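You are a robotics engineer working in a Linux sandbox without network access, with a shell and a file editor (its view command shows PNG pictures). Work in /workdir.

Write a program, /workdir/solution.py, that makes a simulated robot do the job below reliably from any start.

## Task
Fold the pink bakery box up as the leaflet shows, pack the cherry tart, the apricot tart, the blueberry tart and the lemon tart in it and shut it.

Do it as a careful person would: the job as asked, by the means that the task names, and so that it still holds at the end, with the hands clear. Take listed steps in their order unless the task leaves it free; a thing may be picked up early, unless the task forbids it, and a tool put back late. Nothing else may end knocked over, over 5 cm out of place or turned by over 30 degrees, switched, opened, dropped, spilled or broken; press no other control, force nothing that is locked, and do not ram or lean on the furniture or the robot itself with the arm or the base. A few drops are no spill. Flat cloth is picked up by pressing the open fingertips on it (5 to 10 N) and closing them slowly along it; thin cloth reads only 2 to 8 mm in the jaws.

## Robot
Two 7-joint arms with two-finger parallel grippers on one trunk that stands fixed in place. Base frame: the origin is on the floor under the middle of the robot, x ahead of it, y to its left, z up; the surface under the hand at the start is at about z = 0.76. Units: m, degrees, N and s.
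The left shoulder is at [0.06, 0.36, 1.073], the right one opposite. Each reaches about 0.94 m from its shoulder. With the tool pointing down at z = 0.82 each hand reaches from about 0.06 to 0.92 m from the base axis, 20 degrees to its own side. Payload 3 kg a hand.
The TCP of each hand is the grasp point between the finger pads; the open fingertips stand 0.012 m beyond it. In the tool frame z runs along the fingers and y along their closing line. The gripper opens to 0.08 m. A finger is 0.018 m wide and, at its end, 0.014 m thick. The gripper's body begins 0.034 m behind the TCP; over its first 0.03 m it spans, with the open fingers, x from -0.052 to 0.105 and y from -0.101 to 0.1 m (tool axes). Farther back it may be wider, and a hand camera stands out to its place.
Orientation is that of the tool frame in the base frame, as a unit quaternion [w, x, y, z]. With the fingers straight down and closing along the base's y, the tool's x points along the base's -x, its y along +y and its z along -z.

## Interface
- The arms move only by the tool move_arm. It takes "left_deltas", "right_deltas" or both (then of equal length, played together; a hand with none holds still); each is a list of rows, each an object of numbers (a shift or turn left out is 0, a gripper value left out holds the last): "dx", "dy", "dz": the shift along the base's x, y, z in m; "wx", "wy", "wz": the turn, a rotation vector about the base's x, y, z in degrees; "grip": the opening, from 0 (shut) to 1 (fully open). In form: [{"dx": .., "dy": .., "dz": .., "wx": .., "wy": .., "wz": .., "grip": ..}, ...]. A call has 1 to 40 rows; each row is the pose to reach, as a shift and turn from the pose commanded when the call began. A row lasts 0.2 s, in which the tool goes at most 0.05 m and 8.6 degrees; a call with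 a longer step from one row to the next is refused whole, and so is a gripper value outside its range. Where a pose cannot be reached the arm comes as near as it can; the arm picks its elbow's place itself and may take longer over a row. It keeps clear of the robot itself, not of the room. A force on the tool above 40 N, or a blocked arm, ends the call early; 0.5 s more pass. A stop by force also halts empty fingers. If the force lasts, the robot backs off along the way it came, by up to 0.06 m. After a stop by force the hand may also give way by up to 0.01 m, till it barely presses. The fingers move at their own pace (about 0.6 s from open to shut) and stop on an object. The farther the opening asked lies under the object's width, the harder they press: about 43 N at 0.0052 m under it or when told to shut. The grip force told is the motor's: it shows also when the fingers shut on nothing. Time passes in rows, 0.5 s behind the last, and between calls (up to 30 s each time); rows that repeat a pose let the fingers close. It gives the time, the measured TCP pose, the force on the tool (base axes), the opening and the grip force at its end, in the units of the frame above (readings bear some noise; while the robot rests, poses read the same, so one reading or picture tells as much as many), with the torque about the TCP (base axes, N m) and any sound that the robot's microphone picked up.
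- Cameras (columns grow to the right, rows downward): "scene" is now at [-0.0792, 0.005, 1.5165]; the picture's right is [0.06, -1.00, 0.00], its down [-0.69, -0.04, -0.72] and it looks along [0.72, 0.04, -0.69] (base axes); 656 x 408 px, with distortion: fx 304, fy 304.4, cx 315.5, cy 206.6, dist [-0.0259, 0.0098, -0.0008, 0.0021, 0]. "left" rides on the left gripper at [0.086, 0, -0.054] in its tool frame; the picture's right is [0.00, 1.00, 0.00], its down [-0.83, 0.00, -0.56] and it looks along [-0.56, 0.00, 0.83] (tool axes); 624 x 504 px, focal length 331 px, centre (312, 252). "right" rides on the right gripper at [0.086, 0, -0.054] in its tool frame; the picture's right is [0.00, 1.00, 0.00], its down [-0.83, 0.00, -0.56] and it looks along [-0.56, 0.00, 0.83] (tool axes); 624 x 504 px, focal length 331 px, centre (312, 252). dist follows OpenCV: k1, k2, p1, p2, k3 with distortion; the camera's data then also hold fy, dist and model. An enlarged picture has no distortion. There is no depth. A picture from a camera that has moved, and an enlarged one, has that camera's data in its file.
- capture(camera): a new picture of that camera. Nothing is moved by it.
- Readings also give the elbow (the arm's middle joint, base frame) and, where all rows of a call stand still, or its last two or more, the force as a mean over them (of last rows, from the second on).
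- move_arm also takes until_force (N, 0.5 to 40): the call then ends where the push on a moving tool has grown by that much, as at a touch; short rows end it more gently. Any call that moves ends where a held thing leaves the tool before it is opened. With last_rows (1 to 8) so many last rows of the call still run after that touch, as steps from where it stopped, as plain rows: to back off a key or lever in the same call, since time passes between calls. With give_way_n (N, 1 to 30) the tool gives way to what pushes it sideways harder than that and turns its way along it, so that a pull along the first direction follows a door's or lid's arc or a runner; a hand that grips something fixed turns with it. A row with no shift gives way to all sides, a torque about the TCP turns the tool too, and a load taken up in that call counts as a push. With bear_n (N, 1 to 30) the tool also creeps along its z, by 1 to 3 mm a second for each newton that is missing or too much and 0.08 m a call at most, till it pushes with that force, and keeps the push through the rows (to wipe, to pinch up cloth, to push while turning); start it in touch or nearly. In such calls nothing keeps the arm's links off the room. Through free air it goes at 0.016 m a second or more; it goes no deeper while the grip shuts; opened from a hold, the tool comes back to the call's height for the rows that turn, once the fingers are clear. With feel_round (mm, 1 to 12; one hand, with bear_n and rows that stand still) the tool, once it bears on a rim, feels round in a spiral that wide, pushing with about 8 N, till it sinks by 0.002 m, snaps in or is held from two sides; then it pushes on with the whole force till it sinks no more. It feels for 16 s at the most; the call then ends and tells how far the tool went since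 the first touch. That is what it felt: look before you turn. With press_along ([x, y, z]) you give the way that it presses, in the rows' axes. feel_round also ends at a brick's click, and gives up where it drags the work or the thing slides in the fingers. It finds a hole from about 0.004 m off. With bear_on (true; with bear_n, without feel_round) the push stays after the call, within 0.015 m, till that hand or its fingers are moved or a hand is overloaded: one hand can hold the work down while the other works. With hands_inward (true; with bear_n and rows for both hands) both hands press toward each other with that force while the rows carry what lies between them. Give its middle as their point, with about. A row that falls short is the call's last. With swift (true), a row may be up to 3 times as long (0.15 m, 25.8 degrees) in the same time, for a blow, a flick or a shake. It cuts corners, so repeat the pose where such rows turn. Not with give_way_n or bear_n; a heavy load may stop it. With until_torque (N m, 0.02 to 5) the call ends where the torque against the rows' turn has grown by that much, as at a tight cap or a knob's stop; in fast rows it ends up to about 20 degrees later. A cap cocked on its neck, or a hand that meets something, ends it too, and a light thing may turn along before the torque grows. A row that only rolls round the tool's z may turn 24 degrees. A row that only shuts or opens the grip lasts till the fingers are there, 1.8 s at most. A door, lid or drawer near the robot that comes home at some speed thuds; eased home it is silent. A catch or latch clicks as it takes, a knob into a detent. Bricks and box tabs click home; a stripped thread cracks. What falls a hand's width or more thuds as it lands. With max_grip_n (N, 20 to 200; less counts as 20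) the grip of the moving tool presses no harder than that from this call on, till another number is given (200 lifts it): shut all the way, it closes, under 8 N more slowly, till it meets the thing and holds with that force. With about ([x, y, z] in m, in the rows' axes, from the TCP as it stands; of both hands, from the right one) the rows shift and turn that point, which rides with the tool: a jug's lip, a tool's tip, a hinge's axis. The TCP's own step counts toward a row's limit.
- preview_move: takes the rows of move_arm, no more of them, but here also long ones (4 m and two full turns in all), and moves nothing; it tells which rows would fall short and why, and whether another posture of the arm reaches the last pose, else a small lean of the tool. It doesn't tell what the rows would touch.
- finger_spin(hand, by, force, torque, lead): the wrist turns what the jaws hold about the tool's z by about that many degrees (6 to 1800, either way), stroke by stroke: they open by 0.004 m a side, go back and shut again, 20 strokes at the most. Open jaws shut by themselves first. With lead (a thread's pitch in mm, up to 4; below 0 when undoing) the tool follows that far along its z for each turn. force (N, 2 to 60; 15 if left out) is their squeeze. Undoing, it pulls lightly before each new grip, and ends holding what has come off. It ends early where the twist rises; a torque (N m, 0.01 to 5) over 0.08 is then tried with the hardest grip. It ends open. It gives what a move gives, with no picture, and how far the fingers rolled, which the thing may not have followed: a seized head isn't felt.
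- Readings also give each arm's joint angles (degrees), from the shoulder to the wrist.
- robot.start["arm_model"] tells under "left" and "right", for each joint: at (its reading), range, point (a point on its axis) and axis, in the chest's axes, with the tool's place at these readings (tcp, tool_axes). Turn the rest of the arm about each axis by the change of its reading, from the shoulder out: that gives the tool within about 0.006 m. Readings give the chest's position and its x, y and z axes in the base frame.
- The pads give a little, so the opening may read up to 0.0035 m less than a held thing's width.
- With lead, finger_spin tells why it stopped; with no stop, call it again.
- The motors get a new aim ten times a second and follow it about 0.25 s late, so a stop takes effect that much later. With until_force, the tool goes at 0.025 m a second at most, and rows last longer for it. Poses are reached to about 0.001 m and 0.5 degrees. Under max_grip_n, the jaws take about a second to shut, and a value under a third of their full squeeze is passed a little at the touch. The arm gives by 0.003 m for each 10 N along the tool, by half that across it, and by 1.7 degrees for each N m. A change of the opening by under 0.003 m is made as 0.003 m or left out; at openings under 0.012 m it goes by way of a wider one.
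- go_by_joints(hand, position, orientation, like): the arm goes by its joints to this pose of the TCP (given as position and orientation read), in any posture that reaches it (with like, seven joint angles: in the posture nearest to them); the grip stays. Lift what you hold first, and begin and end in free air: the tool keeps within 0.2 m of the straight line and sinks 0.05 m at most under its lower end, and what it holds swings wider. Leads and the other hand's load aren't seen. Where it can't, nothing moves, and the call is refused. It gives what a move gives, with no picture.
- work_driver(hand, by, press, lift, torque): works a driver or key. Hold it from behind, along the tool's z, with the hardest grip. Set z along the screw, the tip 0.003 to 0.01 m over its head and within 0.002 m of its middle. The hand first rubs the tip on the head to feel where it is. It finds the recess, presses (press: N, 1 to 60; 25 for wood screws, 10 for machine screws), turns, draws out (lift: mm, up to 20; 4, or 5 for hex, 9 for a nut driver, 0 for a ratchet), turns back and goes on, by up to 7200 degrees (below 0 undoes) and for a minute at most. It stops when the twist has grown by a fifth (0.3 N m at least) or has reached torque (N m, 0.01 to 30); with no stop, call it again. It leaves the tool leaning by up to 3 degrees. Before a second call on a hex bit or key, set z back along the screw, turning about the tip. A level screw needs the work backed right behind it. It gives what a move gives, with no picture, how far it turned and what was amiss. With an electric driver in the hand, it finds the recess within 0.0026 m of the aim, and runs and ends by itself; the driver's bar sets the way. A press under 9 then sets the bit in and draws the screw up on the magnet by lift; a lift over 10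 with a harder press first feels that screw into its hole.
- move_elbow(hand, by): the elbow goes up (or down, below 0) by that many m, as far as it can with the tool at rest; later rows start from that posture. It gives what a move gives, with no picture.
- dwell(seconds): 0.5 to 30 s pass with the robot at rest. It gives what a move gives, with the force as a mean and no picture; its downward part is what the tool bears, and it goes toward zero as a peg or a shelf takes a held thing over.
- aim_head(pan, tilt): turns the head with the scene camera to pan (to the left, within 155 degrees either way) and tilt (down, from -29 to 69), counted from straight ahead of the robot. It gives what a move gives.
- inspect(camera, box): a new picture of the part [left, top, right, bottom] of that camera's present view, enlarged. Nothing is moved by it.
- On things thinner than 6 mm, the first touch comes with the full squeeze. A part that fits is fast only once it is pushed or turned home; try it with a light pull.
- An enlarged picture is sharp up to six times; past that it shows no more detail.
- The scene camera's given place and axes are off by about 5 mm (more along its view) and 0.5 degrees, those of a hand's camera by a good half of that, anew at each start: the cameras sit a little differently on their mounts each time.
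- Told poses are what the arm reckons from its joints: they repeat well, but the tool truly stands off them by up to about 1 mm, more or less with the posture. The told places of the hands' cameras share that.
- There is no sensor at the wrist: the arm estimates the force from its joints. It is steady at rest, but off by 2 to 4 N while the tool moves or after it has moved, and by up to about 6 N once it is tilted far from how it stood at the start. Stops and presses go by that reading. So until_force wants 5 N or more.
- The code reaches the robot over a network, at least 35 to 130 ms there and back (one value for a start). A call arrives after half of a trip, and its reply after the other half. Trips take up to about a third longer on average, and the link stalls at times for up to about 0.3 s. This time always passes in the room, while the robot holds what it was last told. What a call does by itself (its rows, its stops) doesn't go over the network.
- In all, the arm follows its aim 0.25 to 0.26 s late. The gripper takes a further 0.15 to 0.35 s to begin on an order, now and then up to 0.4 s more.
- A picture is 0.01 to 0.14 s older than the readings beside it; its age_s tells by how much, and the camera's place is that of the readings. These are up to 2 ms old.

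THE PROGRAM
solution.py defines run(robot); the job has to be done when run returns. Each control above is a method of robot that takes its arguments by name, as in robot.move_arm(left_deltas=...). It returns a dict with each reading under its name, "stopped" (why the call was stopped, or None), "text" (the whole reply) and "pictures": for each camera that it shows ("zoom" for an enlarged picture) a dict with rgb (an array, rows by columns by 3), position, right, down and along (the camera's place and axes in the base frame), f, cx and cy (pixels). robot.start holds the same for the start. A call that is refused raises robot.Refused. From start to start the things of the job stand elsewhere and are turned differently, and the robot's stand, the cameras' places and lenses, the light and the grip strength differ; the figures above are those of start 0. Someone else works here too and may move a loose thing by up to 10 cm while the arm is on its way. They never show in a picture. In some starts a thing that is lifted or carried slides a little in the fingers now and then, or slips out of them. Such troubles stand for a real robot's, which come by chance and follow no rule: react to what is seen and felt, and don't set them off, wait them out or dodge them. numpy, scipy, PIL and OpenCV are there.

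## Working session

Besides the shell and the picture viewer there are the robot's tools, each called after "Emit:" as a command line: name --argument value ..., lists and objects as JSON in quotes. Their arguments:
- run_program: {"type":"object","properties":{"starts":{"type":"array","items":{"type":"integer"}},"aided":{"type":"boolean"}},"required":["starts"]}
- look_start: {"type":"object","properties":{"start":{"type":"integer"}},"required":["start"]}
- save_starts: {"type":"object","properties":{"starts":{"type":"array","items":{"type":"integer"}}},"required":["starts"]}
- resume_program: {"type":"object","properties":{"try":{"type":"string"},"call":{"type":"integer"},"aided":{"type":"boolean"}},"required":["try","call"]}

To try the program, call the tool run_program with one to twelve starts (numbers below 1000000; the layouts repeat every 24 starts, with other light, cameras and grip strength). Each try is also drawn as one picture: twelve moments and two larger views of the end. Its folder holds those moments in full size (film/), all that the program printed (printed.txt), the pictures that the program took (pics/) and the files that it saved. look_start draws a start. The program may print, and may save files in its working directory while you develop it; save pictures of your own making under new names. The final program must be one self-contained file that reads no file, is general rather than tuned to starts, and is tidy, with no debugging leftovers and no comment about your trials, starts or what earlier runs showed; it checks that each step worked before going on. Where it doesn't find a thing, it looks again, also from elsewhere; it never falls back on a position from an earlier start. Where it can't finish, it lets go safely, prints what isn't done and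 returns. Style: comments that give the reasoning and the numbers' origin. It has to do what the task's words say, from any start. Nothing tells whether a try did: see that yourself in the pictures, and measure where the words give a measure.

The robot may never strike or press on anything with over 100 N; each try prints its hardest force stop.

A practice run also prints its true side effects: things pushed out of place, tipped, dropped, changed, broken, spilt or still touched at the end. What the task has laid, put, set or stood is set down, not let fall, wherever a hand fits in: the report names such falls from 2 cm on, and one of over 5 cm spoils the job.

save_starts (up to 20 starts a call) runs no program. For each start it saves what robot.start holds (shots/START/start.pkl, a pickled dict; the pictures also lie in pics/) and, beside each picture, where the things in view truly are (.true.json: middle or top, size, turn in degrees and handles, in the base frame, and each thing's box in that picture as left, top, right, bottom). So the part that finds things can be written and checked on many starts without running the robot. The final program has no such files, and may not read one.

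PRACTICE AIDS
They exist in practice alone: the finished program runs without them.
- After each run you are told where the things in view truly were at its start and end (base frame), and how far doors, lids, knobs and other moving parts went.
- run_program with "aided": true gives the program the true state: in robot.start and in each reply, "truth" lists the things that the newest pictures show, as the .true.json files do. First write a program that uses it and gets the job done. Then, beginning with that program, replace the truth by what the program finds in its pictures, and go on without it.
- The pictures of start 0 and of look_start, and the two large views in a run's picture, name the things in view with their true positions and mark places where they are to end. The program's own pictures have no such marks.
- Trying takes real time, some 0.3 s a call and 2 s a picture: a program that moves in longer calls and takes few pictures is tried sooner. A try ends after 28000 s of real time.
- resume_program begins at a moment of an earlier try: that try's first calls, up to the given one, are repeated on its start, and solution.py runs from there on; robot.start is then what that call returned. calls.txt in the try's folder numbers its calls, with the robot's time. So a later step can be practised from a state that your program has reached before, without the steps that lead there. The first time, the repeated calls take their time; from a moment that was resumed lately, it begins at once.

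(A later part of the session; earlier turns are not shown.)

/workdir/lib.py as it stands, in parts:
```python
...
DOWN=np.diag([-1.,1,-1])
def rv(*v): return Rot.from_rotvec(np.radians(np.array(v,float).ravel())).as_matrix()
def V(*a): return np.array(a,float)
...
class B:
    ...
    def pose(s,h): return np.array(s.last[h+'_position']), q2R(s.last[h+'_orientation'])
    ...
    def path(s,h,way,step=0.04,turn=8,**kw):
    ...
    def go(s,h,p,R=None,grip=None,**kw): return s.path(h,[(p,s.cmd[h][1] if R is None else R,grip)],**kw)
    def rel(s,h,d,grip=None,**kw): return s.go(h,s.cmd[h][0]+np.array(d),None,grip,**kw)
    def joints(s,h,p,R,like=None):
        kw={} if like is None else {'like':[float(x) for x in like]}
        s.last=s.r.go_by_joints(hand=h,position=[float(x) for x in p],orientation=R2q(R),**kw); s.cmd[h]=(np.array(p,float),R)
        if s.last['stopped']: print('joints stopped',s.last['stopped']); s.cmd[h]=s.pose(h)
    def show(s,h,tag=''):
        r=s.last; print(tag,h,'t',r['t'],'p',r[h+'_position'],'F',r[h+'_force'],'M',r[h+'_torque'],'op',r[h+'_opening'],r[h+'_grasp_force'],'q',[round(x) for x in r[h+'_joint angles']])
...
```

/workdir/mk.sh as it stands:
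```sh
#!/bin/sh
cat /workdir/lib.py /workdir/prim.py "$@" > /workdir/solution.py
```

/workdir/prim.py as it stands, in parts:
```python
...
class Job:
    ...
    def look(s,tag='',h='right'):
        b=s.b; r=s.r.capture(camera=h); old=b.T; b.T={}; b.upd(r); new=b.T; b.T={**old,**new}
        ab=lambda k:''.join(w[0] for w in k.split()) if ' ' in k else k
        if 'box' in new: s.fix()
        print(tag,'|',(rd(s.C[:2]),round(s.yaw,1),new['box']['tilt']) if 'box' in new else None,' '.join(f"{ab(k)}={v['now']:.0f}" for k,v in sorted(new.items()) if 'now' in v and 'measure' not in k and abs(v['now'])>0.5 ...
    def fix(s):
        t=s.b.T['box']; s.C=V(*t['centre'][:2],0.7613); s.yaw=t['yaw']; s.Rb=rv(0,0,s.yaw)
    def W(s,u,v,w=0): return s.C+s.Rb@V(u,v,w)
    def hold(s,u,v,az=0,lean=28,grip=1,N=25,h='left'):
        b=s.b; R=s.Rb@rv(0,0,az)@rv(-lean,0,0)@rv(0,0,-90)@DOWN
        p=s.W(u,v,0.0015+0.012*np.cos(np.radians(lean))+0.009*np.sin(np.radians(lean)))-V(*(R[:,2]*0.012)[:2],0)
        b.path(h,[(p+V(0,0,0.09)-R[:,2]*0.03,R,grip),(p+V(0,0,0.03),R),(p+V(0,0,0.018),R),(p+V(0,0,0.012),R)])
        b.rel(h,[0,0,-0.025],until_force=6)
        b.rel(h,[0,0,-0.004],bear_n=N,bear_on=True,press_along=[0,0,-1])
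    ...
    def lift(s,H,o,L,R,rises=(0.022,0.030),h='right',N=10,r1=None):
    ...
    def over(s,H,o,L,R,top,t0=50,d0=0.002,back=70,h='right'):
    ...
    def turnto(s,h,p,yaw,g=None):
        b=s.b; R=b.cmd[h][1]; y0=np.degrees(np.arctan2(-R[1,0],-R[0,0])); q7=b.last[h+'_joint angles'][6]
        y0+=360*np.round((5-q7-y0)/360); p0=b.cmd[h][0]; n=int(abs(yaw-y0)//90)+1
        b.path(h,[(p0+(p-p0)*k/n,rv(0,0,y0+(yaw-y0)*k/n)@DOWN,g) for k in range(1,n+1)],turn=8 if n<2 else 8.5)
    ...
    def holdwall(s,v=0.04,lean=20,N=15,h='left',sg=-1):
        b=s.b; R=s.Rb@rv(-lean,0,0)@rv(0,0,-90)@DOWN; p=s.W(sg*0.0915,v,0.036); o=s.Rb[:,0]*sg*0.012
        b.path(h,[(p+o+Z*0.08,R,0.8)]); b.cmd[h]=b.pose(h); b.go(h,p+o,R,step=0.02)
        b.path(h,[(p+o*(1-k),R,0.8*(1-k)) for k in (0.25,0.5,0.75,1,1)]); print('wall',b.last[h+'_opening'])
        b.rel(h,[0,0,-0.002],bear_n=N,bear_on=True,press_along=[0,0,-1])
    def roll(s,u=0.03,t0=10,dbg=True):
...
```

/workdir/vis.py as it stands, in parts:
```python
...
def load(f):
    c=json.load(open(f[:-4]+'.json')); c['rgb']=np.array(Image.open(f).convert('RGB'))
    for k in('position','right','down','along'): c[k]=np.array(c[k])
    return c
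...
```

```bash
cd /workdir && cat > ex/e14.py <<'E'
def run(robot):
    j=Job(robot); b=j.b; j.look(); W=j.W
    b.rel('right',[0,0,0.2]); b.show('right')
    b.joints('right',V(0.5,-0.4,1.0),j.Rb@DOWN,[0,40,10,100,-10,30,10]); b.show('right')
    b.go('right',W(-0.0,-0.2,0.16)); j.look()
    j.holdwall(); j.look()
    j.roll(u=0.02,t0=24)
E
./mk.sh ex/e14.py
```

```text
(no output)
```

Emit:
resume_program --try "024_start0" --call 95 --aided true

```text
start 0: the program ran to its end; ended at 223 s after 31 calls; force stops 1, the hardest at 45 N; side effects: bakery box left side is still touched; picture: runs/025_start0/film.png
truly, at the start (base frame, m): pink bakery box middle [0.686, -0.222, 0.761], turned 2.0 degrees; cherry tart middle [0.727, 0.36, 0.774], turned -85.0 degrees; pink bakery box inside top [0.686, -0.22, 0.763], turned 2.0 degrees; apricot tart middle [0.734, 0.272, 0.774], turned -62.0 degrees; blueberry tart middle [0.655, 0.354, 0.774], turned -39.0 degrees; lemon tart middle [0.662, 0.267, 0.774], turned -16.0 degrees; measure button middle [0.657, 0.497, 0.789], slid to -0.0 (shut 0.0, open 0.003); tin tart tray middle [0.695, 0.313, 0.766], turned -85.0 degrees; laser measure middle [0.675, 0.5, 0.773], turned 8.0 degrees; pink bakery box left back ear middle [0.566, -0.124, 0.761], turned to 0.0 degrees (shut 90.0, open 0.0); pink bakery box left side middle [0.569, -0.226, 0.761], turned to -0.0 degrees (shut 90.0, open 0.0); pink bakery box left lid wing middle [0.573, -0.023, 0.761], turned to 0.0 degrees (shut 90.0, open 0.0); pink bakery box back wall middle [0.683, -0.12, 0.761], turned to -0.0 degrees (shut 90.0, open 0.0); pink bakery box lid middle [0.679, -0.023, 0.761], turned to 0.0 degrees (shut 90.0,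 open 0.0); pink bakery box left front ear middle [0.573, -0.329, 0.761], turned to -0.0 degrees (shut 90.0, open 0.0); pink bakery box lid flap middle [0.676, 0.07, 0.761], turned to 0.0 degrees (shut 90.0, open 0.0)
truly, at the end (base frame, m): pink bakery box middle [0.668, -0.25, 0.762], turned -2.0 degrees; pink bakery box inside top [0.668, -0.249, 0.763], turned -2.0 degrees; pink bakery box left side middle [0.576, -0.248, 0.787], turned to 89.0 degrees (shut 90.0, open 0.0); pink bakery box left back ear middle [0.606, -0.167, 0.787], turned to 73.2 degrees (shut 90.0, open 0.0); pink bakery box inner wall middle [0.665, -0.355, 0.833], turned to 1.1 degrees (shut 90.0, open 0.0); pink bakery box wall top middle [0.665, -0.359, 0.805], turned to 45.6 degrees (shut 90.0, open 0.0); pink bakery box back wall middle [0.671, -0.148, 0.761], turned to 0.0 degrees (shut 90.0, open 0.0); pink bakery box left front ear middle [0.603, -0.323, 0.788], turned to 86.5 degrees (shut 90.0, open 0.0); pink bakery box right front ear middle [0.739, -0.334, 0.795], turned to 73.3 degrees (shut 90.0, open 0.0); pink bakery box front wall middle [0.665, -0.343, 0.782], turned to 51.1 degrees (shut 90.0, open 0.0); pink bakery box right side middle [0.768, -0.254, 0.786], turned to 71.3 degrees (shut 90.0, open 0.0); pink bakery box left lid wing middle [0.568, -0.045, 0.762], turned to 0.0 degrees (shut 90.0, open 0.0); pink bakery box right back ear middle [0.745, -0.171, 0.794], turned to 72.6 degrees (shut 90.0, open 0.0); pink bakery box lid middle [0.674, -0.051, 0.762], turned to 0.0 degrees (shut 90.0, open 0.0); pink bakery box right lid wing middle [0.781, -0.052, 0.762], turned to 0.4 degrees (shut 90.0, open 0.0); pink bakery box lid flap middle [0.677, 0.041, 0.762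], turned to 0.0 degrees (shut 90.0, open 0.0)
truly, parts that move: measure button slides from 0 (shut) to 3 (open) mm: -0 at the start, -0 to -0 on the way, -0 at the end; pink bakery box left back ear turns from 90 (shut) to 0 (open) degrees: 0 at the start, 0 to 139.8 on the way, 73.2 at the end; pink bakery box left side turns from 90 (shut) to 0 (open) degrees: -0 at the start, -0 to 121.2 on the way, 89 at the end; pink bakery box left lid wing turns from 90 (shut) to 0 (open) degrees: 0 at the start, 0 to 0 on the way, 0 at the end; pink bakery box back wall turns from 90 (shut) to 0 (open) degrees: -0 at the start, -0.4 to 0.5 on the way, 0 at the end; pink bakery box lid turns from 90 (shut) to 0 (open) degrees: 0 at the start, 0 to 0.1 on the way, 0 at the end; pink bakery box left front ear turns from 90 (shut) to 0 (open) degrees: -0 at the start, -0 to 140.2 on the way, 86.5 at the end; pink bakery box lid flap turns from 90 (shut) to 0 (open) degrees: 0 at the start, 0 to 0.3 on the way, 0 at the end
 | ([0.664, -0.249], -2.0, 0) fw=30 lbe=73 lfe=73 ls=62 rfe=73 rs=68 wt=1 F [0.0, -2.4, 4.3] [-0.5, -0.4, -0.2] t 184.3
 right t 186.1 p [0.494, -0.3827, 1.002] F [-0.8, -2.9, 1.5] M [-0.25, 0.06, -0.28] op 0.0157 0.0 q [-126, 51, 102, 163, 161, 33, 20]
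 right t 191.1 p [0.5009, -0.4001, 1.0] F [0.2, 0.5, 2.7] M [-0.14, -0.01, -0.18] op 0.0157 0.1 q [-7, -13, 2, 144, 0, 48, -3]
 | ([0.664, -0.249], -2.0, 0) fw=30 lbe=73 lfe=73 ls=62 rbe=73 rfe=73 rs=68 wt=1 F [-2.4, 0.2, 2.3] [-0.7, 0.0, 1.8] t 193.5
wall 0.0029
 | ([0.665, -0.251], -2.0, 0) fw=23 lbe=73 lfe=82 ls=89 rbe=73 rfe=73 rs=68 wt=1 F [-0.1, 2.6, 5.1] [-3.9, 1.1, 13.2] t 201.2
0.0355 | ([0.666, -0.251], -2.0, 0) fw=38 iw=1 lbe=73 lfe=86 ls=90 rbe=73 rfe=73 rs=68 wt=1 F [2.3, -2.1, 3.0] [-2.8, 0.6, 13.6] t 206.0
0.0353 | ([0.666, -0.251], -2.0, 0) fw=55 iw=4 lbe=73 lfe=88 ls=90 rbe=73 rfe=73 rs=68 wt=5 F [1.3, -2.4, 4.7] [-2.7, 1.5, 15.8] t 207.5
0.0355 | ([0.666, -0.251], -2.0, 0) fw=85 iw=6 lbe=73 lfe=89 ls=90 rbe=73 rfe=88 rs=66 wt=6 F [1.1, -2.6, 2.2] [-2.2, -0.2, 15.8] t 209.5
0.0353 | ([0.667, -0.25], -2.0, 0) fw=91 iw=13 lbe=73 lfe=90 ls=90 rbe=73 rfe=96 rs=66 wt=15 F [0.1, -4.6, 3.3] [-1.5, 0.4, 14.9] t 211.5
0.0355 | ([0.667, -0.25], -2.0, 0) fw=90 iw=13 lbe=73 lfe=90 ls=90 rbe=73 rfe=109 rs=68 wt=44 F [-3.1, -2.6, 7.5] [-2.0, 0.6, 14.5] t 213.4
0.0355 | ([0.667, -0.25], -2.0, 0) fw=91 iw=13 lbe=73 lfe=90 ls=90 rbe=73 rfe=125 rs=81 wt=71 F [0.1, -2.9, 10.6] [-1.9, 1.3, 14.6] t 215.4
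0.0376 | ([0.667, -0.25], -2.0, 0) fw=91 iw=11 lbe=73 lfe=92 ls=89 rbe=73 rfe=129 rs=92 wt=84 F [-7.4, -5.3, 26.4] [-0.7, 0.5, 13.8] t 218.0
   >> ['stopped in row 4 (right hand): the force on the tool passed its limit at 45 N (the readings are from after the stop); the commanded pose is now the me']
0.0337 | ([0.669, -0.249], -2.0, 0) fw=90 iw=8 lbe=73 lfe=90 ls=89 rbe=73 rfe=120 rs=89 wt=84 F [0.0, 0.5, 7.6] [1.6, -1.2, 0.8] t 219.6
open | ([0.669, -0.249], -1.0, 0) fw=90 iw=8 lbe=73 lfe=90 ls=89 rbe=73 rfe=111 rs=87 wt=80 F [-0.1, -0.3, 4.3] [0.2, 0.9, 2.4] t 222.0
up | ([0.668, -0.25], -2.0, 0) fw=51 iw=1 lbe=73 lfe=86 ls=89 rbe=73 rfe=73 rs=71 wt=46 F [1.5, 0.9, 1.0] [0.6, -0.8, 1.7] t 223.2
```

```bash
cd /workdir && grep -l "rs=16" runs/*/printed.txt; grep -h -A3 "rs=1[56]" runs/*/printed.txt | grep -v truly | cut -c1-200 | head -30
```

```text
runs/016_start0/printed.txt
 | ([0.622, -0.197, 0.762], -3.0, 0) ls=-4 rs=15
2 right t 28.9 p [0.7701, -0.2506, 0.7904] F [6.5, -1.6, -0.1] M [-0.21, -0.16, -0.2] op 0.0 33.3 q [-2, 52, 14, 83, -15, 47, -71]
0.05848509299488969
 | ([0.622, -0.197, 0.761], -3.0, 0) ls=-4 rs=23
--
170 [-1.2, -0.5, 20.6] [-4.9, -0.8, 24.3]  | ([0.622, -0.198, 0.761], -3.0, 0) ls=-4 rbe=-58 rfe=-58 rs=156
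178 [-4.6, -2.2, 22.3] [-4.1, -1.1, 24.0]  | ([0.622, -0.198, 0.761], -3.0, 0) ls=-4 rbe=-77 rfe=-77 rs=161
free | ([0.623, -0.197, 0.761], -3.0, 0) ls=-4 rbe=-38 rfe=-38 rs=90
0.15 every row is in reach
0.05 right hand would fall short: row 18, 19, 20 (row 18: the arm would meet the other arm; short by 0.01 m and 0.0 degrees; no clear posture reaches the last pose from here; it does with the tool tur
```

```bash
cd /workdir
python3 - <<'E'
import json,glob
for n in range(24):
    T={}
    for f in glob.glob(f'shots/{n}/pics/*.true.json'):
        t=json.load(open(f)); t=t['things'] if isinstance(t,dict) else t
        for x in t: T[x['name']]=x
    b=T.get('pink bakery box'); tr=T.get('tin tart tray')
    oth=[(k,[round(c,2) for c in v['centre'][:2]]) for k,v in T.items() if 'bakery' not in k and 'tart' not in k and 'centre' in v and 'button' not in k]
    print(n,b and (b['centre'][:2],b['yaw']),tr and (tr['centre'][:2],tr['yaw']),oth)
print(T['pink bakery box'],T['cherry tart'],T['pink bakery box inside'])
E
```

```text
0 ([0.686, -0.222], 2.0) ([0.695, 0.313], -85.0) [('laser measure', [0.68, 0.5])]
1 ([0.744, -0.37], 25.0) ([0.673, 0.189], 23.0) [('laser measure', [0.68, 0.35])]
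2 ([0.714, -0.237], 1.0) None []
3 ([0.725, -0.224], 4.0) ([0.774, 0.35], -19.0) [('laser measure', [0.72, 0.5])]
4 ([0.727, -0.277], 2.0) ([0.664, 0.19], 6.0) [('laser measure', [0.68, 0.4])]
5 ([0.709, -0.225], 16.0) ([0.694, 0.294], -16.0) [('laser measure', [0.68, 0.45])]
6 ([0.716, -0.209], -4.0) ([0.728, 0.271], 107.0) []
7 ([0.735, -0.255], -163.0) ([0.791, 0.283], -98.0) []
8 ([0.704, -0.306], -177.0) ([0.699, 0.092], 167.0) []
9 ([0.726, -0.352], 4.0) ([0.813, 0.149], 75.0) [('laser measure', [0.72, 0.35])]
10 ([0.747, -0.36], -3.0) ([0.742, 0.142], 164.0) [('laser measure', [0.72, 0.35])]
11 ([0.696, -0.325], 22.0) ([0.745, 0.176], -42.0) [('laser measure', [0.68, 0.35])]
12 ([0.689, -0.357], -23.0) None [('yellow legal pad', [0.73, 0.59])]
13 ([0.71, -0.214], 24.0) None []
14 ([0.733, -0.29], -3.0) ([0.725, 0.176], 110.0) [('laser measure', [0.68, 0.4])]
15 ([0.713, -0.301], -3.0) ([0.706, 0.239], -158.0) [('laser measure', [0.68, 0.4])]
16 ([0.729, -0.274], 2.0) ([0.705, 0.235], 109.0) [('laser measure', [0.68, 0.4])]
17 ([0.719, -0.326], 6.0) ([0.761, 0.219], 6.0) [('laser measure', [0.72, 0.4])]
18 ([0.712, -0.257], -178.0) None []
19 ([0.768, -0.326], 153.0) ([0.746, -0.008], 90.0) [('laser measure', [0.68, 0.3]), ('glass water bottle', [0.98, 0.21])]
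20 ([0.748, -0.23], 16.0) ([0.761, 0.222], -21.0) [('laser measure', [0.72, 0.45])]
21 ([0.694, -0.276], -13.0) ([0.675, 0.205], -34.0) [('laser measure', [0.68, 0.4])]
22 ([0.715, -0.387], 19.0) ([0.733, 0.099], 106.0) [('laser measure', [0.68, 0.3])]
23 ([0.729, -0.275], -6.0) None [('laser measure', [0.68, 0.4])]
{'name': 'pink bakery box', 'centre': [0.729, -0.275, 0.761], 'size': [0.183, 0.153, 0.003], 'yaw': -6.0, 'tilt': 0, 'foot_top_z': [0.76, 0.763], 'box': [0, 295, 30, 350]} {'name': 'cherry tart', 'centre': [0.775, 0.257, 0.774], 'size': [0.05, 0.049, 0.02], 'yaw': -75.0, 'tilt': 0, 'foot_top_z': [0.764, 0.784], 'box': [313, 318, 349, 350]} {'name': 'pink bakery box inside', 'top': [0.729, -0.274, 0.763], 'size': [0.156, 0.116], 'yaw': -6.0}
```

```bash
cd /workdir && cat > ex/e15.py <<'E'
def run(robot):
    j=Job(robot); b=j.b; j.fix(); W=j.W
    b.go('right',W(-0.03,0,0.03),j.Rb@DOWN,0)
    b.rel('right',[0,0,-0.03],until_force=6); b.rel('right',[0,0,-0.005])
    d=V(0.66,-0.225,0.7613)-j.C
    b.rel("right",d*1.07,step=0.01)
    b.rel('right',[0,0,0.08]); b.cmd['right']=b.pose('right'); j.look('dragged')
    RR=j.Rb@rv(0,0,90)@DOWN
    b.go('right',W(0.15,-0.06,0.10),RR,0)
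    j.hold(-0.015,0.04,45)
    H=W(0.0915,-0.055); o=j.Rb[:,0]
    H,th,d0=j.lift(H,o,0.051,RR); j.over(H,o,0.051,RR,140,th,d0)
    j.over(H,o,0.051,RR,152,70,0.005)
E
./mk.sh ex/e15.py
```

```text
(no output)
```

Emit:
run_program --starts '[3,6,16,26]' --aided true

```text
start 3: the program ran to its end; ended at 59 s after 35 calls; force stops 0; side effects: bakery box is still touched; bakery box back is still touched; picture: runs/026_start3/film.png
truly, at the start (base frame, m): pink bakery box middle [0.725, -0.224, 0.761], turned 4.0 degrees; cherry tart middle [0.744, 0.399, 0.774], turned -19.0 degrees; pink bakery box inside top [0.725, -0.223, 0.763], turned 4.0 degrees; apricot tart middle [0.827, 0.37, 0.774], turned 4.0 degrees; blueberry tart middle [0.72, 0.331, 0.774], turned 27.0 degrees; lemon tart middle [0.803, 0.302, 0.774], turned 50.0 degrees; pink bakery box left back ear middle [0.6, -0.132, 0.761], turned to 0.0 degrees (shut 90.0, open 0.0); pink bakery box back wall middle [0.717, -0.123, 0.761], turned to -0.0 degrees (shut 90.0, open 0.0); pink bakery box left side middle [0.608, -0.234, 0.761], turned to -0.0 degrees (shut 90.0, open 0.0); measure button middle [0.707, 0.497, 0.789], slid to -0.0 (shut 0.0, open 0.003); pink bakery box left lid wing middle [0.603, -0.031, 0.761], turned to 0.0 degrees (shut 90.0, open 0.0); pink bakery box lid middle [0.709, -0.026, 0.761], turned to 0.0 degrees (shut 90.0, open 0.0); laser measure middle [0.725, 0.5, 0.773], turned 8.0 degrees; tin tart tray middle [0.774, 0.35, 0.766], turned -19.0 degrees; pink bakery box right back ear middle [0.833, -0.114, 0.761], turned to 0.0 degrees (shut 90.0, open 0.0); pink bakery box left front ear middle [0.616, -0.336, 0.761], turned to -0.0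 degrees (shut 90.0, open 0.0)
truly, at the end (base frame, m): pink bakery box middle [0.667, -0.23, 0.761], turned 1.0 degrees; cherry tart middle [0.744, 0.399, 0.774], turned -19.0 degrees; pink bakery box inside top [0.667, -0.229, 0.763], turned 1.0 degrees; apricot tart middle [0.827, 0.37, 0.774], turned 4.0 degrees; blueberry tart middle [0.72, 0.331, 0.774], turned 27.0 degrees; lemon tart middle [0.803, 0.302, 0.774], turned 50.0 degrees; pink bakery box back wall middle [0.665, -0.128, 0.761], turned to 0.0 degrees (shut 90.0, open 0.0); pink bakery box right side middle [0.764, -0.229, 0.787], turned to 77.6 degrees (shut 90.0, open 0.0); pink bakery box right front ear middle [0.767, -0.331, 0.786], turned to -2.5 degrees (shut 90.0, open 0.0); pink bakery box left side middle [0.55, -0.232, 0.762], turned to 0.0 degrees (shut 90.0, open 0.0); pink bakery box left back ear middle [0.548, -0.131, 0.762], turned to 0.0 degrees (shut 90.0, open 0.0); pink bakery box right back ear middle [0.763, -0.127, 0.786], turned to -2.4 degrees (shut 90.0, open 0.0); pink bakery box front wall middle [0.669, -0.332, 0.762], turned to 0.0 degrees (shut 90.0, open 0.0); pink bakery box lid middle [0.663, -0.031, 0.762], turned to -0.0 degrees (shut 90.0, open 0.0); pink bakery box left front ear middle [0.552, -0.335, 0.762], turned to 0.0 degrees (shut 90.0, open 0.0); pink bakery box wall top middle [0.669, -0.361, 0.762], turned to -0.0 degrees (shut 90.0, open 0.0)
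truly, parts that move: pink bakery box left back ear turns from 90 (shut) to 0 (open) degrees: 0 at the start, 0 to 0 on the way, 0 at the end; pink bakery box back wall turns from 90 (shut) to 0 (open) degrees: -0 at the start, -0 to -0 on the way, 0 at the end; pink bakery box left side turns from 90 (shut) to 0 (open) degrees: -0 at the start, -0 to -0 on the way, 0 at the end; measure button slides from 0 (shut) to 3 (open) mm: -0 at the start, -0 to -0 on the way, -0 at the end; pink bakery box left lid wing turns from 90 (shut) to 0 (open) degrees: 0 at the start, 0 to 0 on the way, 0 at the end; pink bakery box lid turns from 90 (shut) to 0 (open) degrees: 0 at the start, 0 to 0 on the way, -0 at the end; pink bakery box right back ear turns from 90 (shut) to 0 (open) degrees: 0 at the start, -15 to 0 on the way, -2.4 at the end; pink bakery box left front ear turns from 90 (shut) to 0 (open) degrees: -0 at the start, -0 to -0 on the way, 0 at the end
dragged | ([0.667, -0.227], 2.0, 0)  F [0.5, -0.8, -0.3] [-0.1, 0.9, -0.7] t 7.7
z0 0.7726 edge -0.0006 th 30 | ([0.666, -0.23], 1.0, 0) rs=26 F [8.1, -2.3, 0.6] [-6.9, 4.9, 25.0] t 28.1
z0 0.7725 edge -0.0015 th 46 | ([0.666, -0.23], 1.0, 0) rs=46 F [3.5, -0.9, -1.4] [-5.9, 3.1, 24.5] t 41.4
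top | ([0.667, -0.23], 1.0, 0) rbe=-2 rfe=-2 rs=136 F [2.9, -0.3, 6.4] [-5.4, 2.9, 24.1] t 46.1
free | ([0.667, -0.23], 1.0, 0) rbe=-1 rfe=-1 rs=70 F [1.1, -1.4, 1.8] [-4.4, 2.2, 23.4] t 50.2
top | ([0.667, -0.23], 1.0, 0) rbe=-15 rfe=-15 rs=142 F [7.5, 0.0, 7.4] [-4.8, 2.3, 24.1] t 54.7
free | ([0.667, -0.23], 1.0, 0) rbe=-2 rfe=-2 rs=78 F [-0.5, -0.5, 1.2] [-5.0, 2.4, 24.3] t 58.5

start 6: the program ran to its end; ended at 59 s after 35 calls; force stops 0; side effects: bakery box is still touched; bakery box back is still touched; picture: runs/026_start6/film.png
truly, at the start (base frame, m): pink bakery box middle [0.716, -0.209, 0.761], turned -4.0 degrees; cherry tart middle [0.707, 0.218, 0.774], turned 107.0 degrees; pink bakery box inside top [0.716, -0.208, 0.763], turned -4.0 degrees; apricot tart middle [0.681, 0.302, 0.774], turned 130.0 degrees; blueberry tart middle [0.776, 0.24, 0.774], turned 153.0 degrees; lemon tart middle [0.749, 0.324, 0.774], turned 176.0 degrees; pink bakery box left side middle [0.599, -0.202, 0.761], turned to -0.0 degrees (shut 90.0, open 0.0); pink bakery box left back ear middle [0.606, -0.1, 0.761], turned to 0.0 degrees (shut 90.0, open 0.0); pink bakery box left front ear middle [0.593, -0.304, 0.761], turned to -0.0 degrees (shut 90.0, open 0.0); pink bakery box back wall middle [0.722, -0.107, 0.761], turned to -0.0 degrees (shut 90.0, open 0.0); pink bakery box left lid wing middle [0.623, 0.0, 0.761], turned to 0.0 degrees (shut 90.0, open 0.0); pink bakery box front wall middle [0.709, -0.311, 0.761], turned to -0.0 degrees (shut 90.0, open 0.0); pink bakery box wall top middle [0.708, -0.34, 0.761], turned to -0.0 degrees (shut 90.0, open 0.0); measure button middle [0.707, 0.497, 0.789], slid to -0.0 (shut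 0.0, open 0.003); tin tart tray middle [0.728, 0.271, 0.766], turned 107.0 degrees; pink bakery box inner wall middle [0.706, -0.369, 0.761], turned to -0.0 degrees (shut 90.0, open 0.0)
truly, at the end (base frame, m): pink bakery box middle [0.663, -0.228, 0.761], turned -7.0 degrees; cherry tart middle [0.707, 0.218, 0.774], turned 107.0 degrees; pink bakery box inside top [0.664, -0.226, 0.763], turned -7.0 degrees; apricot tart middle [0.681, 0.302, 0.774], turned 130.0 degrees; blueberry tart middle [0.776, 0.24, 0.774], turned 153.0 degrees; lemon tart middle [0.749, 0.324, 0.774], turned 176.0 degrees; pink bakery box back wall middle [0.675, -0.127, 0.761], turned to 0.0 degrees (shut 90.0, open 0.0); pink bakery box right side middle [0.759, -0.239, 0.787], turned to 78.2 degrees (shut 90.0, open 0.0); pink bakery box right front ear middle [0.749, -0.341, 0.786], turned to -3.7 degrees (shut 90.0, open 0.0); pink bakery box left side middle [0.547, -0.214, 0.762], turned to 0.0 degrees (shut 90.0, open 0.0); pink bakery box left back ear middle [0.559, -0.113, 0.762], turned to 0.0 degrees (shut 90.0, open 0.0); pink bakery box right back ear middle [0.773, -0.139, 0.786], turned to -3.7 degrees (shut 90.0, open 0.0); pink bakery box front wall middle [0.651, -0.33, 0.762], turned to 0.0 degrees (shut 90.0, open 0.0); pink bakery box lid middle [0.687, -0.03, 0.762], turned to -0.0 degrees (shut 90.0, open 0.0); pink bakery box wall top middle [0.648, -0.358, 0.762], turned to -0.0 degrees (shut 90.0, open 0.0); pink bakery box left front ear middle [0.535, -0.316, 0.762], turned to -0.0 degrees (shut 90.0, open 0.0)
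truly, parts that move: pink bakery box left side turns from 90 (shut) to 0 (open) degrees: -0 at the start, -0 to -0 on the way, 0 at the end; pink bakery box left back ear turns from 90 (shut) to 0 (open) degrees: 0 at the start, 0 to 0 on the way, 0 at the end; pink bakery box left front ear turns from 90 (shut) to 0 (open) degrees: -0 at the start, -0 to -0 on the way, -0 at the end; pink bakery box back wall turns from 90 (shut) to 0 (open) degrees: -0 at the start, -0 to -0 on the way, 0 at the end; pink bakery box left lid wing turns from 90 (shut) to 0 (open) degrees: 0 at the start, 0 to 0 on the way, 0 at the end; pink bakery box front wall turns from 90 (shut) to 0 (open) degrees: -0 at the start, -0 to -0 on the way, 0 at the end; pink bakery box wall top turns from 90 (shut) to 0 (open) degrees: -0 at the start, -0 to -0 on the way, -0 at the end; measure button slides from 0 (shut) to 3 (open) mm: -0 at the start, -0 to -0 on the way, -0 at the end
dragged | ([0.663, -0.226], -6.0, 0)  F [-0.5, 1.1, 0.0] [-0.7, 1.6, -1.1] t 7.7
z0 0.7722 edge -0.0003 th 26 | ([0.663, -0.227], -7.0, 0) rs=26 F [7.5, -3.5, -1.4] [-6.0, 5.4, 24.9] t 28.1
z0 0.7724 edge -0.0007 th 46 | ([0.663, -0.228], -7.0, 0) rs=46 F [4.0, -0.1, 0.2] [-5.2, 3.9, 24.9] t 41.9
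top | ([0.663, -0.228], -7.0, 0) rbe=-4 rfe=-4 rs=137 F [4.3, 0.1, 5.5] [-4.5, 3.4, 24.5] t 46.6
free | ([0.663, -0.228], -7.0, 0) rbe=-1 rfe=-1 rs=71 F [-0.4, -0.3, 0.0] [-3.8, 3.2, 24.2] t 50.0
top | ([0.663, -0.228], -7.0, 0) rbe=-16 rfe=-16 rs=142 F [7.0, 0.4, 9.1] [-3.3, 2.6, 24.0] t 54.5
free | ([0.663, -0.228], -7.0, 0) rbe=-4 rfe=-4 rs=78 F [0.5, 0.5, 0.9] [-4.0, 2.6, 24.5] t 58.4

start 16: the program ran to its end; ended at 58 s after 35 calls; force stops 0; side effects: bakery box is still touched; bakery box back is still touched; picture: runs/026_start16/film.png
truly, at the start (base frame, m): pink bakery box middle [0.729, -0.274, 0.761], turned 2.0 degrees; cherry tart middle [0.685, 0.181, 0.774], turned 109.0 degrees; pink bakery box inside top [0.729, -0.273, 0.763], turned 2.0 degrees; apricot tart middle [0.656, 0.264, 0.774], turned 132.0 degrees; blueberry tart middle [0.753, 0.205, 0.774], turned 155.0 degrees; lemon tart middle [0.724, 0.288, 0.774], turned 178.0 degrees; pink bakery box left back ear middle [0.608, -0.177, 0.761], turned to 0.0 degrees (shut 90.0, open 0.0); pink bakery box left lid wing middle [0.615, -0.076, 0.761], turned to 0.0 degrees (shut 90.0, open 0.0); measure button middle [0.657, 0.397, 0.789], slid to -0.0 (shut 0.0, open 0.003); pink bakery box left side middle [0.612, -0.279, 0.761], turned to 0.0 degrees (shut 90.0, open 0.0); laser measure middle [0.675, 0.4, 0.773], turned 8.0 degrees; tin tart tray middle [0.705, 0.235, 0.766], turned 109.0 degrees; pink bakery box back wall middle [0.725, -0.172, 0.761], turned to -0.0 degrees (shut 90.0, open 0.0); pink bakery box lid middle [0.721, -0.075, 0.761], turned to 0.0 degrees (shut 90.0, open 0.0); pink bakery box left front ear middle [0.616, -0.381, 0.761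], turned to -0.0 degrees (shut 90.0, open 0.0); pink bakery box lid flap middle [0.718, 0.017, 0.761], turned to 0.0 degrees (shut 90.0, open 0.0)
truly, at the end (base frame, m): pink bakery box middle [0.662, -0.232, 0.761], turned -2.0 degrees; cherry tart middle [0.685, 0.181, 0.774], turned 109.0 degrees; pink bakery box inside top [0.662, -0.23, 0.763], turned -2.0 degrees; apricot tart middle [0.656, 0.264, 0.774], turned 132.0 degrees; blueberry tart middle [0.753, 0.205, 0.774], turned 155.0 degrees; lemon tart middle [0.724, 0.288, 0.774], turned 178.0 degrees; pink bakery box back wall middle [0.666, -0.129, 0.761], turned to 0.0 degrees (shut 90.0, open 0.0); pink bakery box right side middle [0.759, -0.236, 0.787], turned to 77.1 degrees (shut 90.0, open 0.0); pink bakery box right front ear middle [0.756, -0.338, 0.786], turned to -2.0 degrees (shut 90.0, open 0.0); pink bakery box left side middle [0.545, -0.227, 0.762], turned to 0.0 degrees (shut 90.0, open 0.0); pink bakery box left back ear middle [0.549, -0.125, 0.762], turned to 0.0 degrees (shut 90.0, open 0.0); pink bakery box right back ear middle [0.764, -0.134, 0.786], turned to -2.0 degrees (shut 90.0, open 0.0); pink bakery box front wall middle [0.658, -0.334, 0.762], turned to -0.0 degrees (shut 90.0, open 0.0); pink bakery box lid middle [0.67, -0.033, 0.761], turned to -0.0 degrees (shut 90.0, open 0.0); pink bakery box wall top middle [0.657, -0.363, 0.762], turned to 0.0 degrees (shut 90.0, open 0.0); pink bakery box left front ear middle [0.541, -0.329, 0.762], turned to 0.0 degrees (shut 90.0, open 0.0)
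truly, parts that move: pink bakery box left back ear turns from 90 (shut) to 0 (open) degrees: 0 at the start, 0 to 0 on the way, 0 at the end; pink bakery box left lid wing turns from 90 (shut) to 0 (open) degrees: 0 at the start, 0 to 0 on the way, 0 at the end; measure button slides from 0 (shut) to 3 (open) mm: -0 at the start, -0 to -0 on the way, -0 at the end; pink bakery box left side turns from 90 (shut) to 0 (open) degrees: 0 at the start, 0 to 0 on the way, 0 at the end; pink bakery box back wall turns from 90 (shut) to 0 (open) degrees: -0 at the start, -0 to -0 on the way, 0 at the end; pink bakery box lid turns from 90 (shut) to 0 (open) degrees: 0 at the start, 0 to 0 on the way, -0 at the end; pink bakery box left front ear turns from 90 (shut) to 0 (open) degrees: -0 at the start, -0 to -0 on the way, 0 at the end; pink bakery box lid flap turns from 90 (shut) to 0 (open) degrees: 0 at the start, 0 to 0 on the way, 0 at the end
dragged | ([0.662, -0.229], -1.0, 0)  F [0.4, -1.5, -0.7] [0.6, -0.1, -1.5] t 8.3
z0 0.7721 edge -0.0005 th 33 | ([0.661, -0.231], -2.0, 0) rs=28 F [7.0, -2.2, -0.4] [-7.1, 2.6, 23.9] t 28.7
z0 0.7722 edge -0.0020 th 48 | ([0.662, -0.231], -2.0, 0) rs=47 F [4.9, -0.5, -0.2] [-7.1, 2.9, 25.2] t 41.5
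top | ([0.662, -0.231], -2.0, 0) rbe=-1 rfe=-1 rs=135 F [4.1, 3.9, 4.2] [-6.3, 2.3, 25.1] t 46.2
free | ([0.662, -0.232], -2.0, 0) rbe=-1 rfe=-1 rs=70 F [-0.3, -1.7, 0.5] [-5.2, 1.5, 24.3] t 49.6
top | ([0.662, -0.232], -2.0, 0) rbe=-14 rfe=-14 rs=142 F [4.3, 1.6, 8.8] [-5.3, 1.3, 24.7] t 54.1
free | ([0.662, -0.232], -2.0, 0) rbe=-2 rfe=-2 rs=77 F [0.3, -0.7, 0.5] [-5.3, 1.3, 24.8] t 57.7

start 26: the program ran to its end; ended at 57 s after 35 calls; force stops 0; side effects: bakery box is still touched; bakery box back is still touched; picture: runs/026_start26/film.png
truly, at the start (base frame, m): pink bakery box middle [0.714, -0.237, 0.761], turned 1.0 degrees; cherry tart middle [0.808, 0.327, 0.774], turned -106.0 degrees; pink bakery box inside top [0.714, -0.235, 0.763], turned 1.0 degrees; apricot tart middle [0.783, 0.243, 0.774], turned -83.0 degrees; blueberry tart middle [0.739, 0.347, 0.774], turned -60.0 degrees; lemon tart middle [0.714, 0.263, 0.774], turned -37.0 degrees; pink bakery box left side middle [0.596, -0.239, 0.761], turned to 0.0 degrees (shut 90.0, open 0.0); measure button middle [0.657, 0.447, 0.789], slid to -0.0 (shut 0.0, open 0.003); tin tart tray middle [0.761, 0.295, 0.766], turned -106.0 degrees; pink bakery box left back ear middle [0.595, -0.137, 0.761], turned to 0.0 degrees (shut 90.0, open 0.0); pink bakery box back wall middle [0.712, -0.135, 0.761], turned to -0.0 degrees (shut 90.0, open 0.0); laser measure middle [0.675, 0.45, 0.773], turned 8.0 degrees; pink bakery box left front ear middle [0.598, -0.342, 0.761], turned to -0.0 degrees (shut 90.0, open 0.0); pink bakery box front wall middle [0.715, -0.339, 0.761], turned to -0.0 degrees (shut 90.0, open 0.0); pink bakery box wall top middle [0.716, -0.368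, 0.761], turned to -0.0 degrees (shut 90.0, open 0.0); pink bakery box right side middle [0.831, -0.235, 0.761], turned to 0.0 degrees (shut 90.0, open 0.0)
truly, at the end (base frame, m): pink bakery box middle [0.67, -0.232, 0.761], turned -2.0 degrees; cherry tart middle [0.808, 0.327, 0.774], turned -106.0 degrees; pink bakery box inside top [0.67, -0.23, 0.763], turned -2.0 degrees; apricot tart middle [0.783, 0.243, 0.774], turned -83.0 degrees; blueberry tart middle [0.739, 0.347, 0.774], turned -60.0 degrees; lemon tart middle [0.714, 0.263, 0.774], turned -37.0 degrees; pink bakery box back wall middle [0.674, -0.13, 0.761], turned to 0.0 degrees (shut 90.0, open 0.0); pink bakery box right side middle [0.767, -0.236, 0.786], turned to 76.7 degrees (shut 90.0, open 0.0); pink bakery box right front ear middle [0.764, -0.338, 0.786], turned to -0.9 degrees (shut 90.0, open 0.0); pink bakery box left side middle [0.553, -0.227, 0.762], turned to 0.0 degrees (shut 90.0, open 0.0); pink bakery box left back ear middle [0.557, -0.126, 0.762], turned to 0.0 degrees (shut 90.0, open 0.0); pink bakery box right back ear middle [0.772, -0.134, 0.786], turned to -0.9 degrees (shut 90.0, open 0.0); pink bakery box front wall middle [0.666, -0.334, 0.762], turned to 0.0 degrees (shut 90.0, open 0.0); pink bakery box lid middle [0.678, -0.033, 0.761], turned to -0.0 degrees (shut 90.0, open 0.0); pink bakery box wall top middle [0.665, -0.363, 0.762], turned to -0.0 degrees (shut 90.0, open 0.0); pink bakery box left front ear middle [0.549, -0.33, 0.762], turned to 0.0 degrees (shut 90.0, open 0.0)
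truly, parts that move: pink bakery box left side turns from 90 (shut) to 0 (open) degrees: 0 at the start, 0 to 0 on the way, 0 at the end; measure button slides from 0 (shut) to 3 (open) mm: -0 at the start, -0 to -0 on the way, -0 at the end; pink bakery box left back ear turns from 90 (shut) to 0 (open) degrees: 0 at the start, 0 to 0 on the way, 0 at the end; pink bakery box back wall turns from 90 (shut) to 0 (open) degrees: -0 at the start, -0 to -0 on the way, 0 at the end; pink bakery box left front ear turns from 90 (shut) to 0 (open) degrees: -0 at the start, -0 to -0 on the way, 0 at the end; pink bakery box front wall turns from 90 (shut) to 0 (open) degrees: -0 at the start, -0 to -0 on the way, 0 at the end; pink bakery box wall top turns from 90 (shut) to 0 (open) degrees: -0 at the start, -0 to -0 on the way, -0 at the end; pink bakery box right side turns from 90 (shut) to 0 (open) degrees: 0 at the start, 0 to 140.7 on the way, 76.7 at the end
dragged | ([0.67, -0.229], -2.0, 0)  F [-0.4, 0.6, 1.1] [-1.1, -0.3, -2.0] t 7.2
z0 0.7725 edge 0.0037 th 30 | ([0.67, -0.231], -2.0, 0) rs=22 F [6.4, -1.3, -1.2] [-5.3, 6.7, 25.0] t 27.1
z0 0.7727 edge -0.0039 th 50 | ([0.67, -0.232], -2.0, 0) rs=44 F [5.4, 0.3, 1.0] [-3.5, 4.4, 23.5] t 40.7
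top | ([0.67, -0.232], -2.0, 0) rs=134 F [-0.4, -0.6, 7.9] [-2.6, 3.6, 24.4] t 45.4
free | ([0.67, -0.232], -2.0, 0) rs=70 F [-1.1, -0.1, 0.7] [-2.5, 3.2, 24.3] t 48.6
top | ([0.67, -0.232], -2.0, 0) rbe=-12 rfe=-12 rs=141 F [4.6, 0.2, 10.1] [-2.3, 3.1, 24.2] t 52.9
free | ([0.67, -0.232], -2.0, 0) rbe=-1 rfe=-1 rs=77 F [-0.2, 1.7, 1.1] [-2.3, 3.1, 24.4] t 56.6
```

```bash
cd /workdir && tail -3 runs/026_start16/calls.txt; cat > ex/e16.py <<'E'
def run(robot):
    j=Job(robot); b=j.b; j.look(); W=j.W
    RR=j.Rb@rv(0,0,90)@DOWN
    H=W(0.0915,-0.055); o=j.Rb[:,0]; L=0.051; h='right'
    def Q(t):
        a=np.radians(t); d=np.cos(a)*o+np.sin(a)*Z; n=np.sin(a)*o-np.cos(a)*Z
        K=H+(L-0.009)*d+0.0015*n
        return K+0.0135*o+0.012*Z,RR
    b.path(h,[Q(65)])
    def cyc(top,wait=0,back=70):
        b.path(h,[Q(t) for t in np.arange(80,top,10)]+[Q(top)]*2)
        j.look('top')
        if wait: robot.dwell(seconds=wait); j.look('waited')
        b.path(h,[Q(t) for t in np.arange(top,back,-10)]+[Q(back)]); j.look('free')
    cyc(140); cyc(140); cyc(140); cyc(140,25); cyc(150); cyc(150); cyc(150); cyc(150,25)
E
./mk.sh ex/e16.py
```

```text
33 56.7 s move_arm
34 57.7 s move_arm
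35 57.8 s capture
```

Emit:
resume_program --try "026_start16" --call 35 --aided true

```text
start 16: the program ran to its end; ended at 148 s after 38 calls; force stops 0; side effects: bakery box is still touched; bakery box back is still touched; picture: runs/027_start16/film.png
truly, at the start (base frame, m): pink bakery box middle [0.729, -0.274, 0.761], turned 2.0 degrees; cherry tart middle [0.685, 0.181, 0.774], turned 109.0 degrees; pink bakery box inside top [0.729, -0.273, 0.763], turned 2.0 degrees; apricot tart middle [0.656, 0.264, 0.774], turned 132.0 degrees; blueberry tart middle [0.753, 0.205, 0.774], turned 155.0 degrees; lemon tart middle [0.724, 0.288, 0.774], turned 178.0 degrees; pink bakery box left back ear middle [0.608, -0.177, 0.761], turned to 0.0 degrees (shut 90.0, open 0.0); pink bakery box left lid wing middle [0.615, -0.076, 0.761], turned to 0.0 degrees (shut 90.0, open 0.0); measure button middle [0.657, 0.397, 0.789], slid to -0.0 (shut 0.0, open 0.003); pink bakery box left side middle [0.612, -0.279, 0.761], turned to 0.0 degrees (shut 90.0, open 0.0); laser measure middle [0.675, 0.4, 0.773], turned 8.0 degrees; tin tart tray middle [0.705, 0.235, 0.766], turned 109.0 degrees; pink bakery box back wall middle [0.725, -0.172, 0.761], turned to -0.0 degrees (shut 90.0, open 0.0); pink bakery box lid middle [0.721, -0.075, 0.761], turned to 0.0 degrees (shut 90.0, open 0.0); pink bakery box left front ear middle [0.616, -0.381, 0.761], turned to -0.0 degrees (shut 90.0, open 0.0); pink bakery box lid flap middle [0.718, 0.017, 0.761], turned to 0.0 degrees (shut 90.0, open 0.0)
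truly, at the end (base frame, m): pink bakery box middle [0.662, -0.232, 0.761], turned -2.0 degrees; cherry tart middle [0.685, 0.181, 0.774], turned 109.0 degrees; pink bakery box inside top [0.662, -0.23, 0.763], turned -2.0 degrees; apricot tart middle [0.656, 0.264, 0.774], turned 132.0 degrees; blueberry tart middle [0.753, 0.205, 0.774], turned 155.0 degrees; lemon tart middle [0.724, 0.288, 0.774], turned 178.0 degrees; pink bakery box right front ear middle [0.755, -0.338, 0.787], turned to -6.2 degrees (shut 90.0, open 0.0); pink bakery box back wall middle [0.667, -0.13, 0.761], turned to 0.0 degrees (shut 90.0, open 0.0); pink bakery box right side middle [0.756, -0.236, 0.787], turned to 84.8 degrees (shut 90.0, open 0.0); pink bakery box left side middle [0.545, -0.227, 0.762], turned to 0.0 degrees (shut 90.0, open 0.0); pink bakery box left back ear middle [0.55, -0.125, 0.762], turned to 0.0 degrees (shut 90.0, open 0.0); pink bakery box right back ear middle [0.763, -0.135, 0.787], turned to -6.2 degrees (shut 90.0, open 0.0); pink bakery box front wall middle [0.658, -0.334, 0.762], turned to -0.0 degrees (shut 90.0, open 0.0); pink bakery box wall top middle [0.657, -0.363, 0.762], turned to 0.0 degrees (shut 90.0, open 0.0); pink bakery box lid middle [0.671, -0.033, 0.761], turned to -0.0 degrees (shut 90.0, open 0.0); pink bakery box inner wall middle [0.656, -0.391, 0.762], turned to -0.0 degrees (shut 90.0, open 0.0)
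truly, parts that move: pink bakery box left back ear turns from 90 (shut) to 0 (open) degrees: 0 at the start, 0 to 0 on the way, 0 at the end; pink bakery box left lid wing turns from 90 (shut) to 0 (open) degrees: 0 at the start, 0 to 0 on the way, 0 at the end; measure button slides from 0 (shut) to 3 (open) mm: -0 at the start, -0 to -0 on the way, -0 at the end; pink bakery box left side turns from 90 (shut) to 0 (open) degrees: 0 at the start, 0 to 0 on the way, 0 at the end; pink bakery box back wall turns from 90 (shut) to 0 (open) degrees: -0 at the start, -0 to -0 on the way, 0 at the end; pink bakery box lid turns from 90 (shut) to 0 (open) degrees: 0 at the start, 0 to 0 on the way, -0 at the end; pink bakery box left front ear turns from 90 (shut) to 0 (open) degrees: -0 at the start, -0 to -0 on the way, 0 at the end; pink bakery box lid flap turns from 90 (shut) to 0 (open) degrees: 0 at the start, 0 to 0 on the way, 0 at the end
 | ([0.662, -0.232], -2.0, 0) rbe=-2 rfe=-2 rs=77 F [0.3, -0.6, 0.8] [-5.1, 1.1, 24.4] t 57.8
top | ([0.662, -0.232], -2.0, 0) rbe=-3 rfe=-3 rs=136 F [3.8, 1.2, 3.1] [-5.1, 1.1, 24.8] t 61.0
free | ([0.662, -0.232], -2.0, 0) rbe=-2 rfe=-2 rs=78 F [-1.0, 0.3, 0.9] [-5.0, 0.9, 25.0] t 63.3
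top | ([0.662, -0.232], -2.0, 0) rbe=-4 rfe=-4 rs=137 F [4.6, 0.4, 3.3] [-4.8, 0.9, 24.7] t 65.5
free | ([0.662, -0.232], -2.0, 0) rbe=-2 rfe=-2 rs=78 F [-0.1, -0.4, 0.1] [-4.6, 0.5, 24.7] t 68.0
top | ([0.662, -0.232], -2.0, 0) rbe=-3 rfe=-3 rs=136 F [3.0, 2.1, 3.8] [-4.6, 0.8, 24.7] t 70.2
free | ([0.662, -0.232], -2.0, 0) rbe=-2 rfe=-2 rs=78 F [-1.3, -1.8, -0.4] [-4.9, 0.6, 24.9] t 72.5
top | ([0.662, -0.232], -2.0, 0) rbe=-3 rfe=-3 rs=136 F [4.1, -0.6, 2.3] [-4.6, 0.6, 24.7] t 74.7
waited | ([0.662, -0.232], -2.0, 0) rbe=-4 rfe=-4 rs=136 F [4.1, -0.6, 2.3] [-4.6, 0.6, 24.7] t 74.7
free | ([0.662, -0.232], -2.0, 0) rbe=-2 rfe=-2 rs=79 F [-1.7, 0.2, 0.8] [-4.3, 0.2, 24.9] t 102.6
top | ([0.662, -0.232], -2.0, 0) rbe=-12 rfe=-13 rs=141 F [6.5, 0.0, 6.9] [-4.2, 0.2, 24.6] t 105.1
free | ([0.662, -0.232], -2.0, 0) rbe=-2 rfe=-2 rs=80 F [-1.2, 0.3, -0.2] [-4.5, 0.4, 24.9] t 107.6
top | ([0.662, -0.232], -2.0, 0) rbe=-12 rfe=-12 rs=141 F [5.8, -0.3, 7.7] [-4.2, 0.2, 24.5] t 110.0
free | ([0.662, -0.232], -2.0, 0) rbe=-2 rfe=-2 rs=82 F [0.3, -0.4, -0.3] [-4.5, 0.2, 25.0] t 112.5
top | ([0.662, -0.232], -2.0, 0) rbe=-13 rfe=-13 rs=141 F [5.5, -0.5, 7.5] [-4.1, 0.1, 24.5] t 114.9
free | ([0.662, -0.232], -2.0, 0) rbe=-2 rfe=-2 rs=82 F [0.4, 0.6, -0.4] [-4.7, 0.4, 25.0] t 117.4
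top | ([0.662, -0.232], -2.0, 0) rbe=-12 rfe=-12 rs=141 F [5.0, -1.8, 7.9] [-4.1, 0.1, 24.6] t 119.9
waited | ([0.662, -0.232], -2.0, 0) rbe=-17 rfe=-17 rs=142 F [5.0, -1.8, 7.9] [-4.1, 0.1, 24.6] t 119.9
free | ([0.662, -0.232], -2.0, 0) rbe=-6 rfe=-6 rs=85 F [0.0, -0.6, 1.0] [-4.6, 0.0, 24.8] t 148.0
```

```bash
cd /workdir
cat > ex/e17.py <<'E'
def run(robot):
    j=Job(robot); b=j.b; j.fix(); W=j.W
    def twist(u,v,yaw0,d,grip,depth,tag):
        p=W(u,v,0.03); j.turnto('right',p+Z*0.05,yaw0,grip); b.go('right',p); b.cmd['right']=b.pose('right')
        b.rel('right',[0,0,-0.03],until_force=5); b.rel('right',[0,0,-depth]); print(b.last['right_force'])
        p,R=b.cmd['right']; y=j.yaw; c=W(u,v)
        b.go('right',p,rv(0,0,d)@R,turn=4); M=b.last['right_torque']
        b.rel('right',[0,0,0.15],step=0.02); b.cmd['right']=b.pose('right'); j.look(); print(tag,'turned',j.yaw-y,'of',d,'shift',W(u,v)-c,M)
    y=lambda k:(j.yaw+k+90)%180-90
    twist(0,0,y(0),-20,1,0.002,'base')
    twist(0.117,0,y(0),-20,1,0.002,'side')
    twist(0.117,0,y(0),20,1,0.0,'side light')
    twist(0.117,0,y(0),20,1,0.006,'side hard')
    twist(0,0.102,y(90),-20,1,0.002,'backwall')
    twist(0.117,0.1,y(0),20,0.3,0.002,'ear')
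E
./mk.sh ex/e17.py
```

```text
(no output)
```

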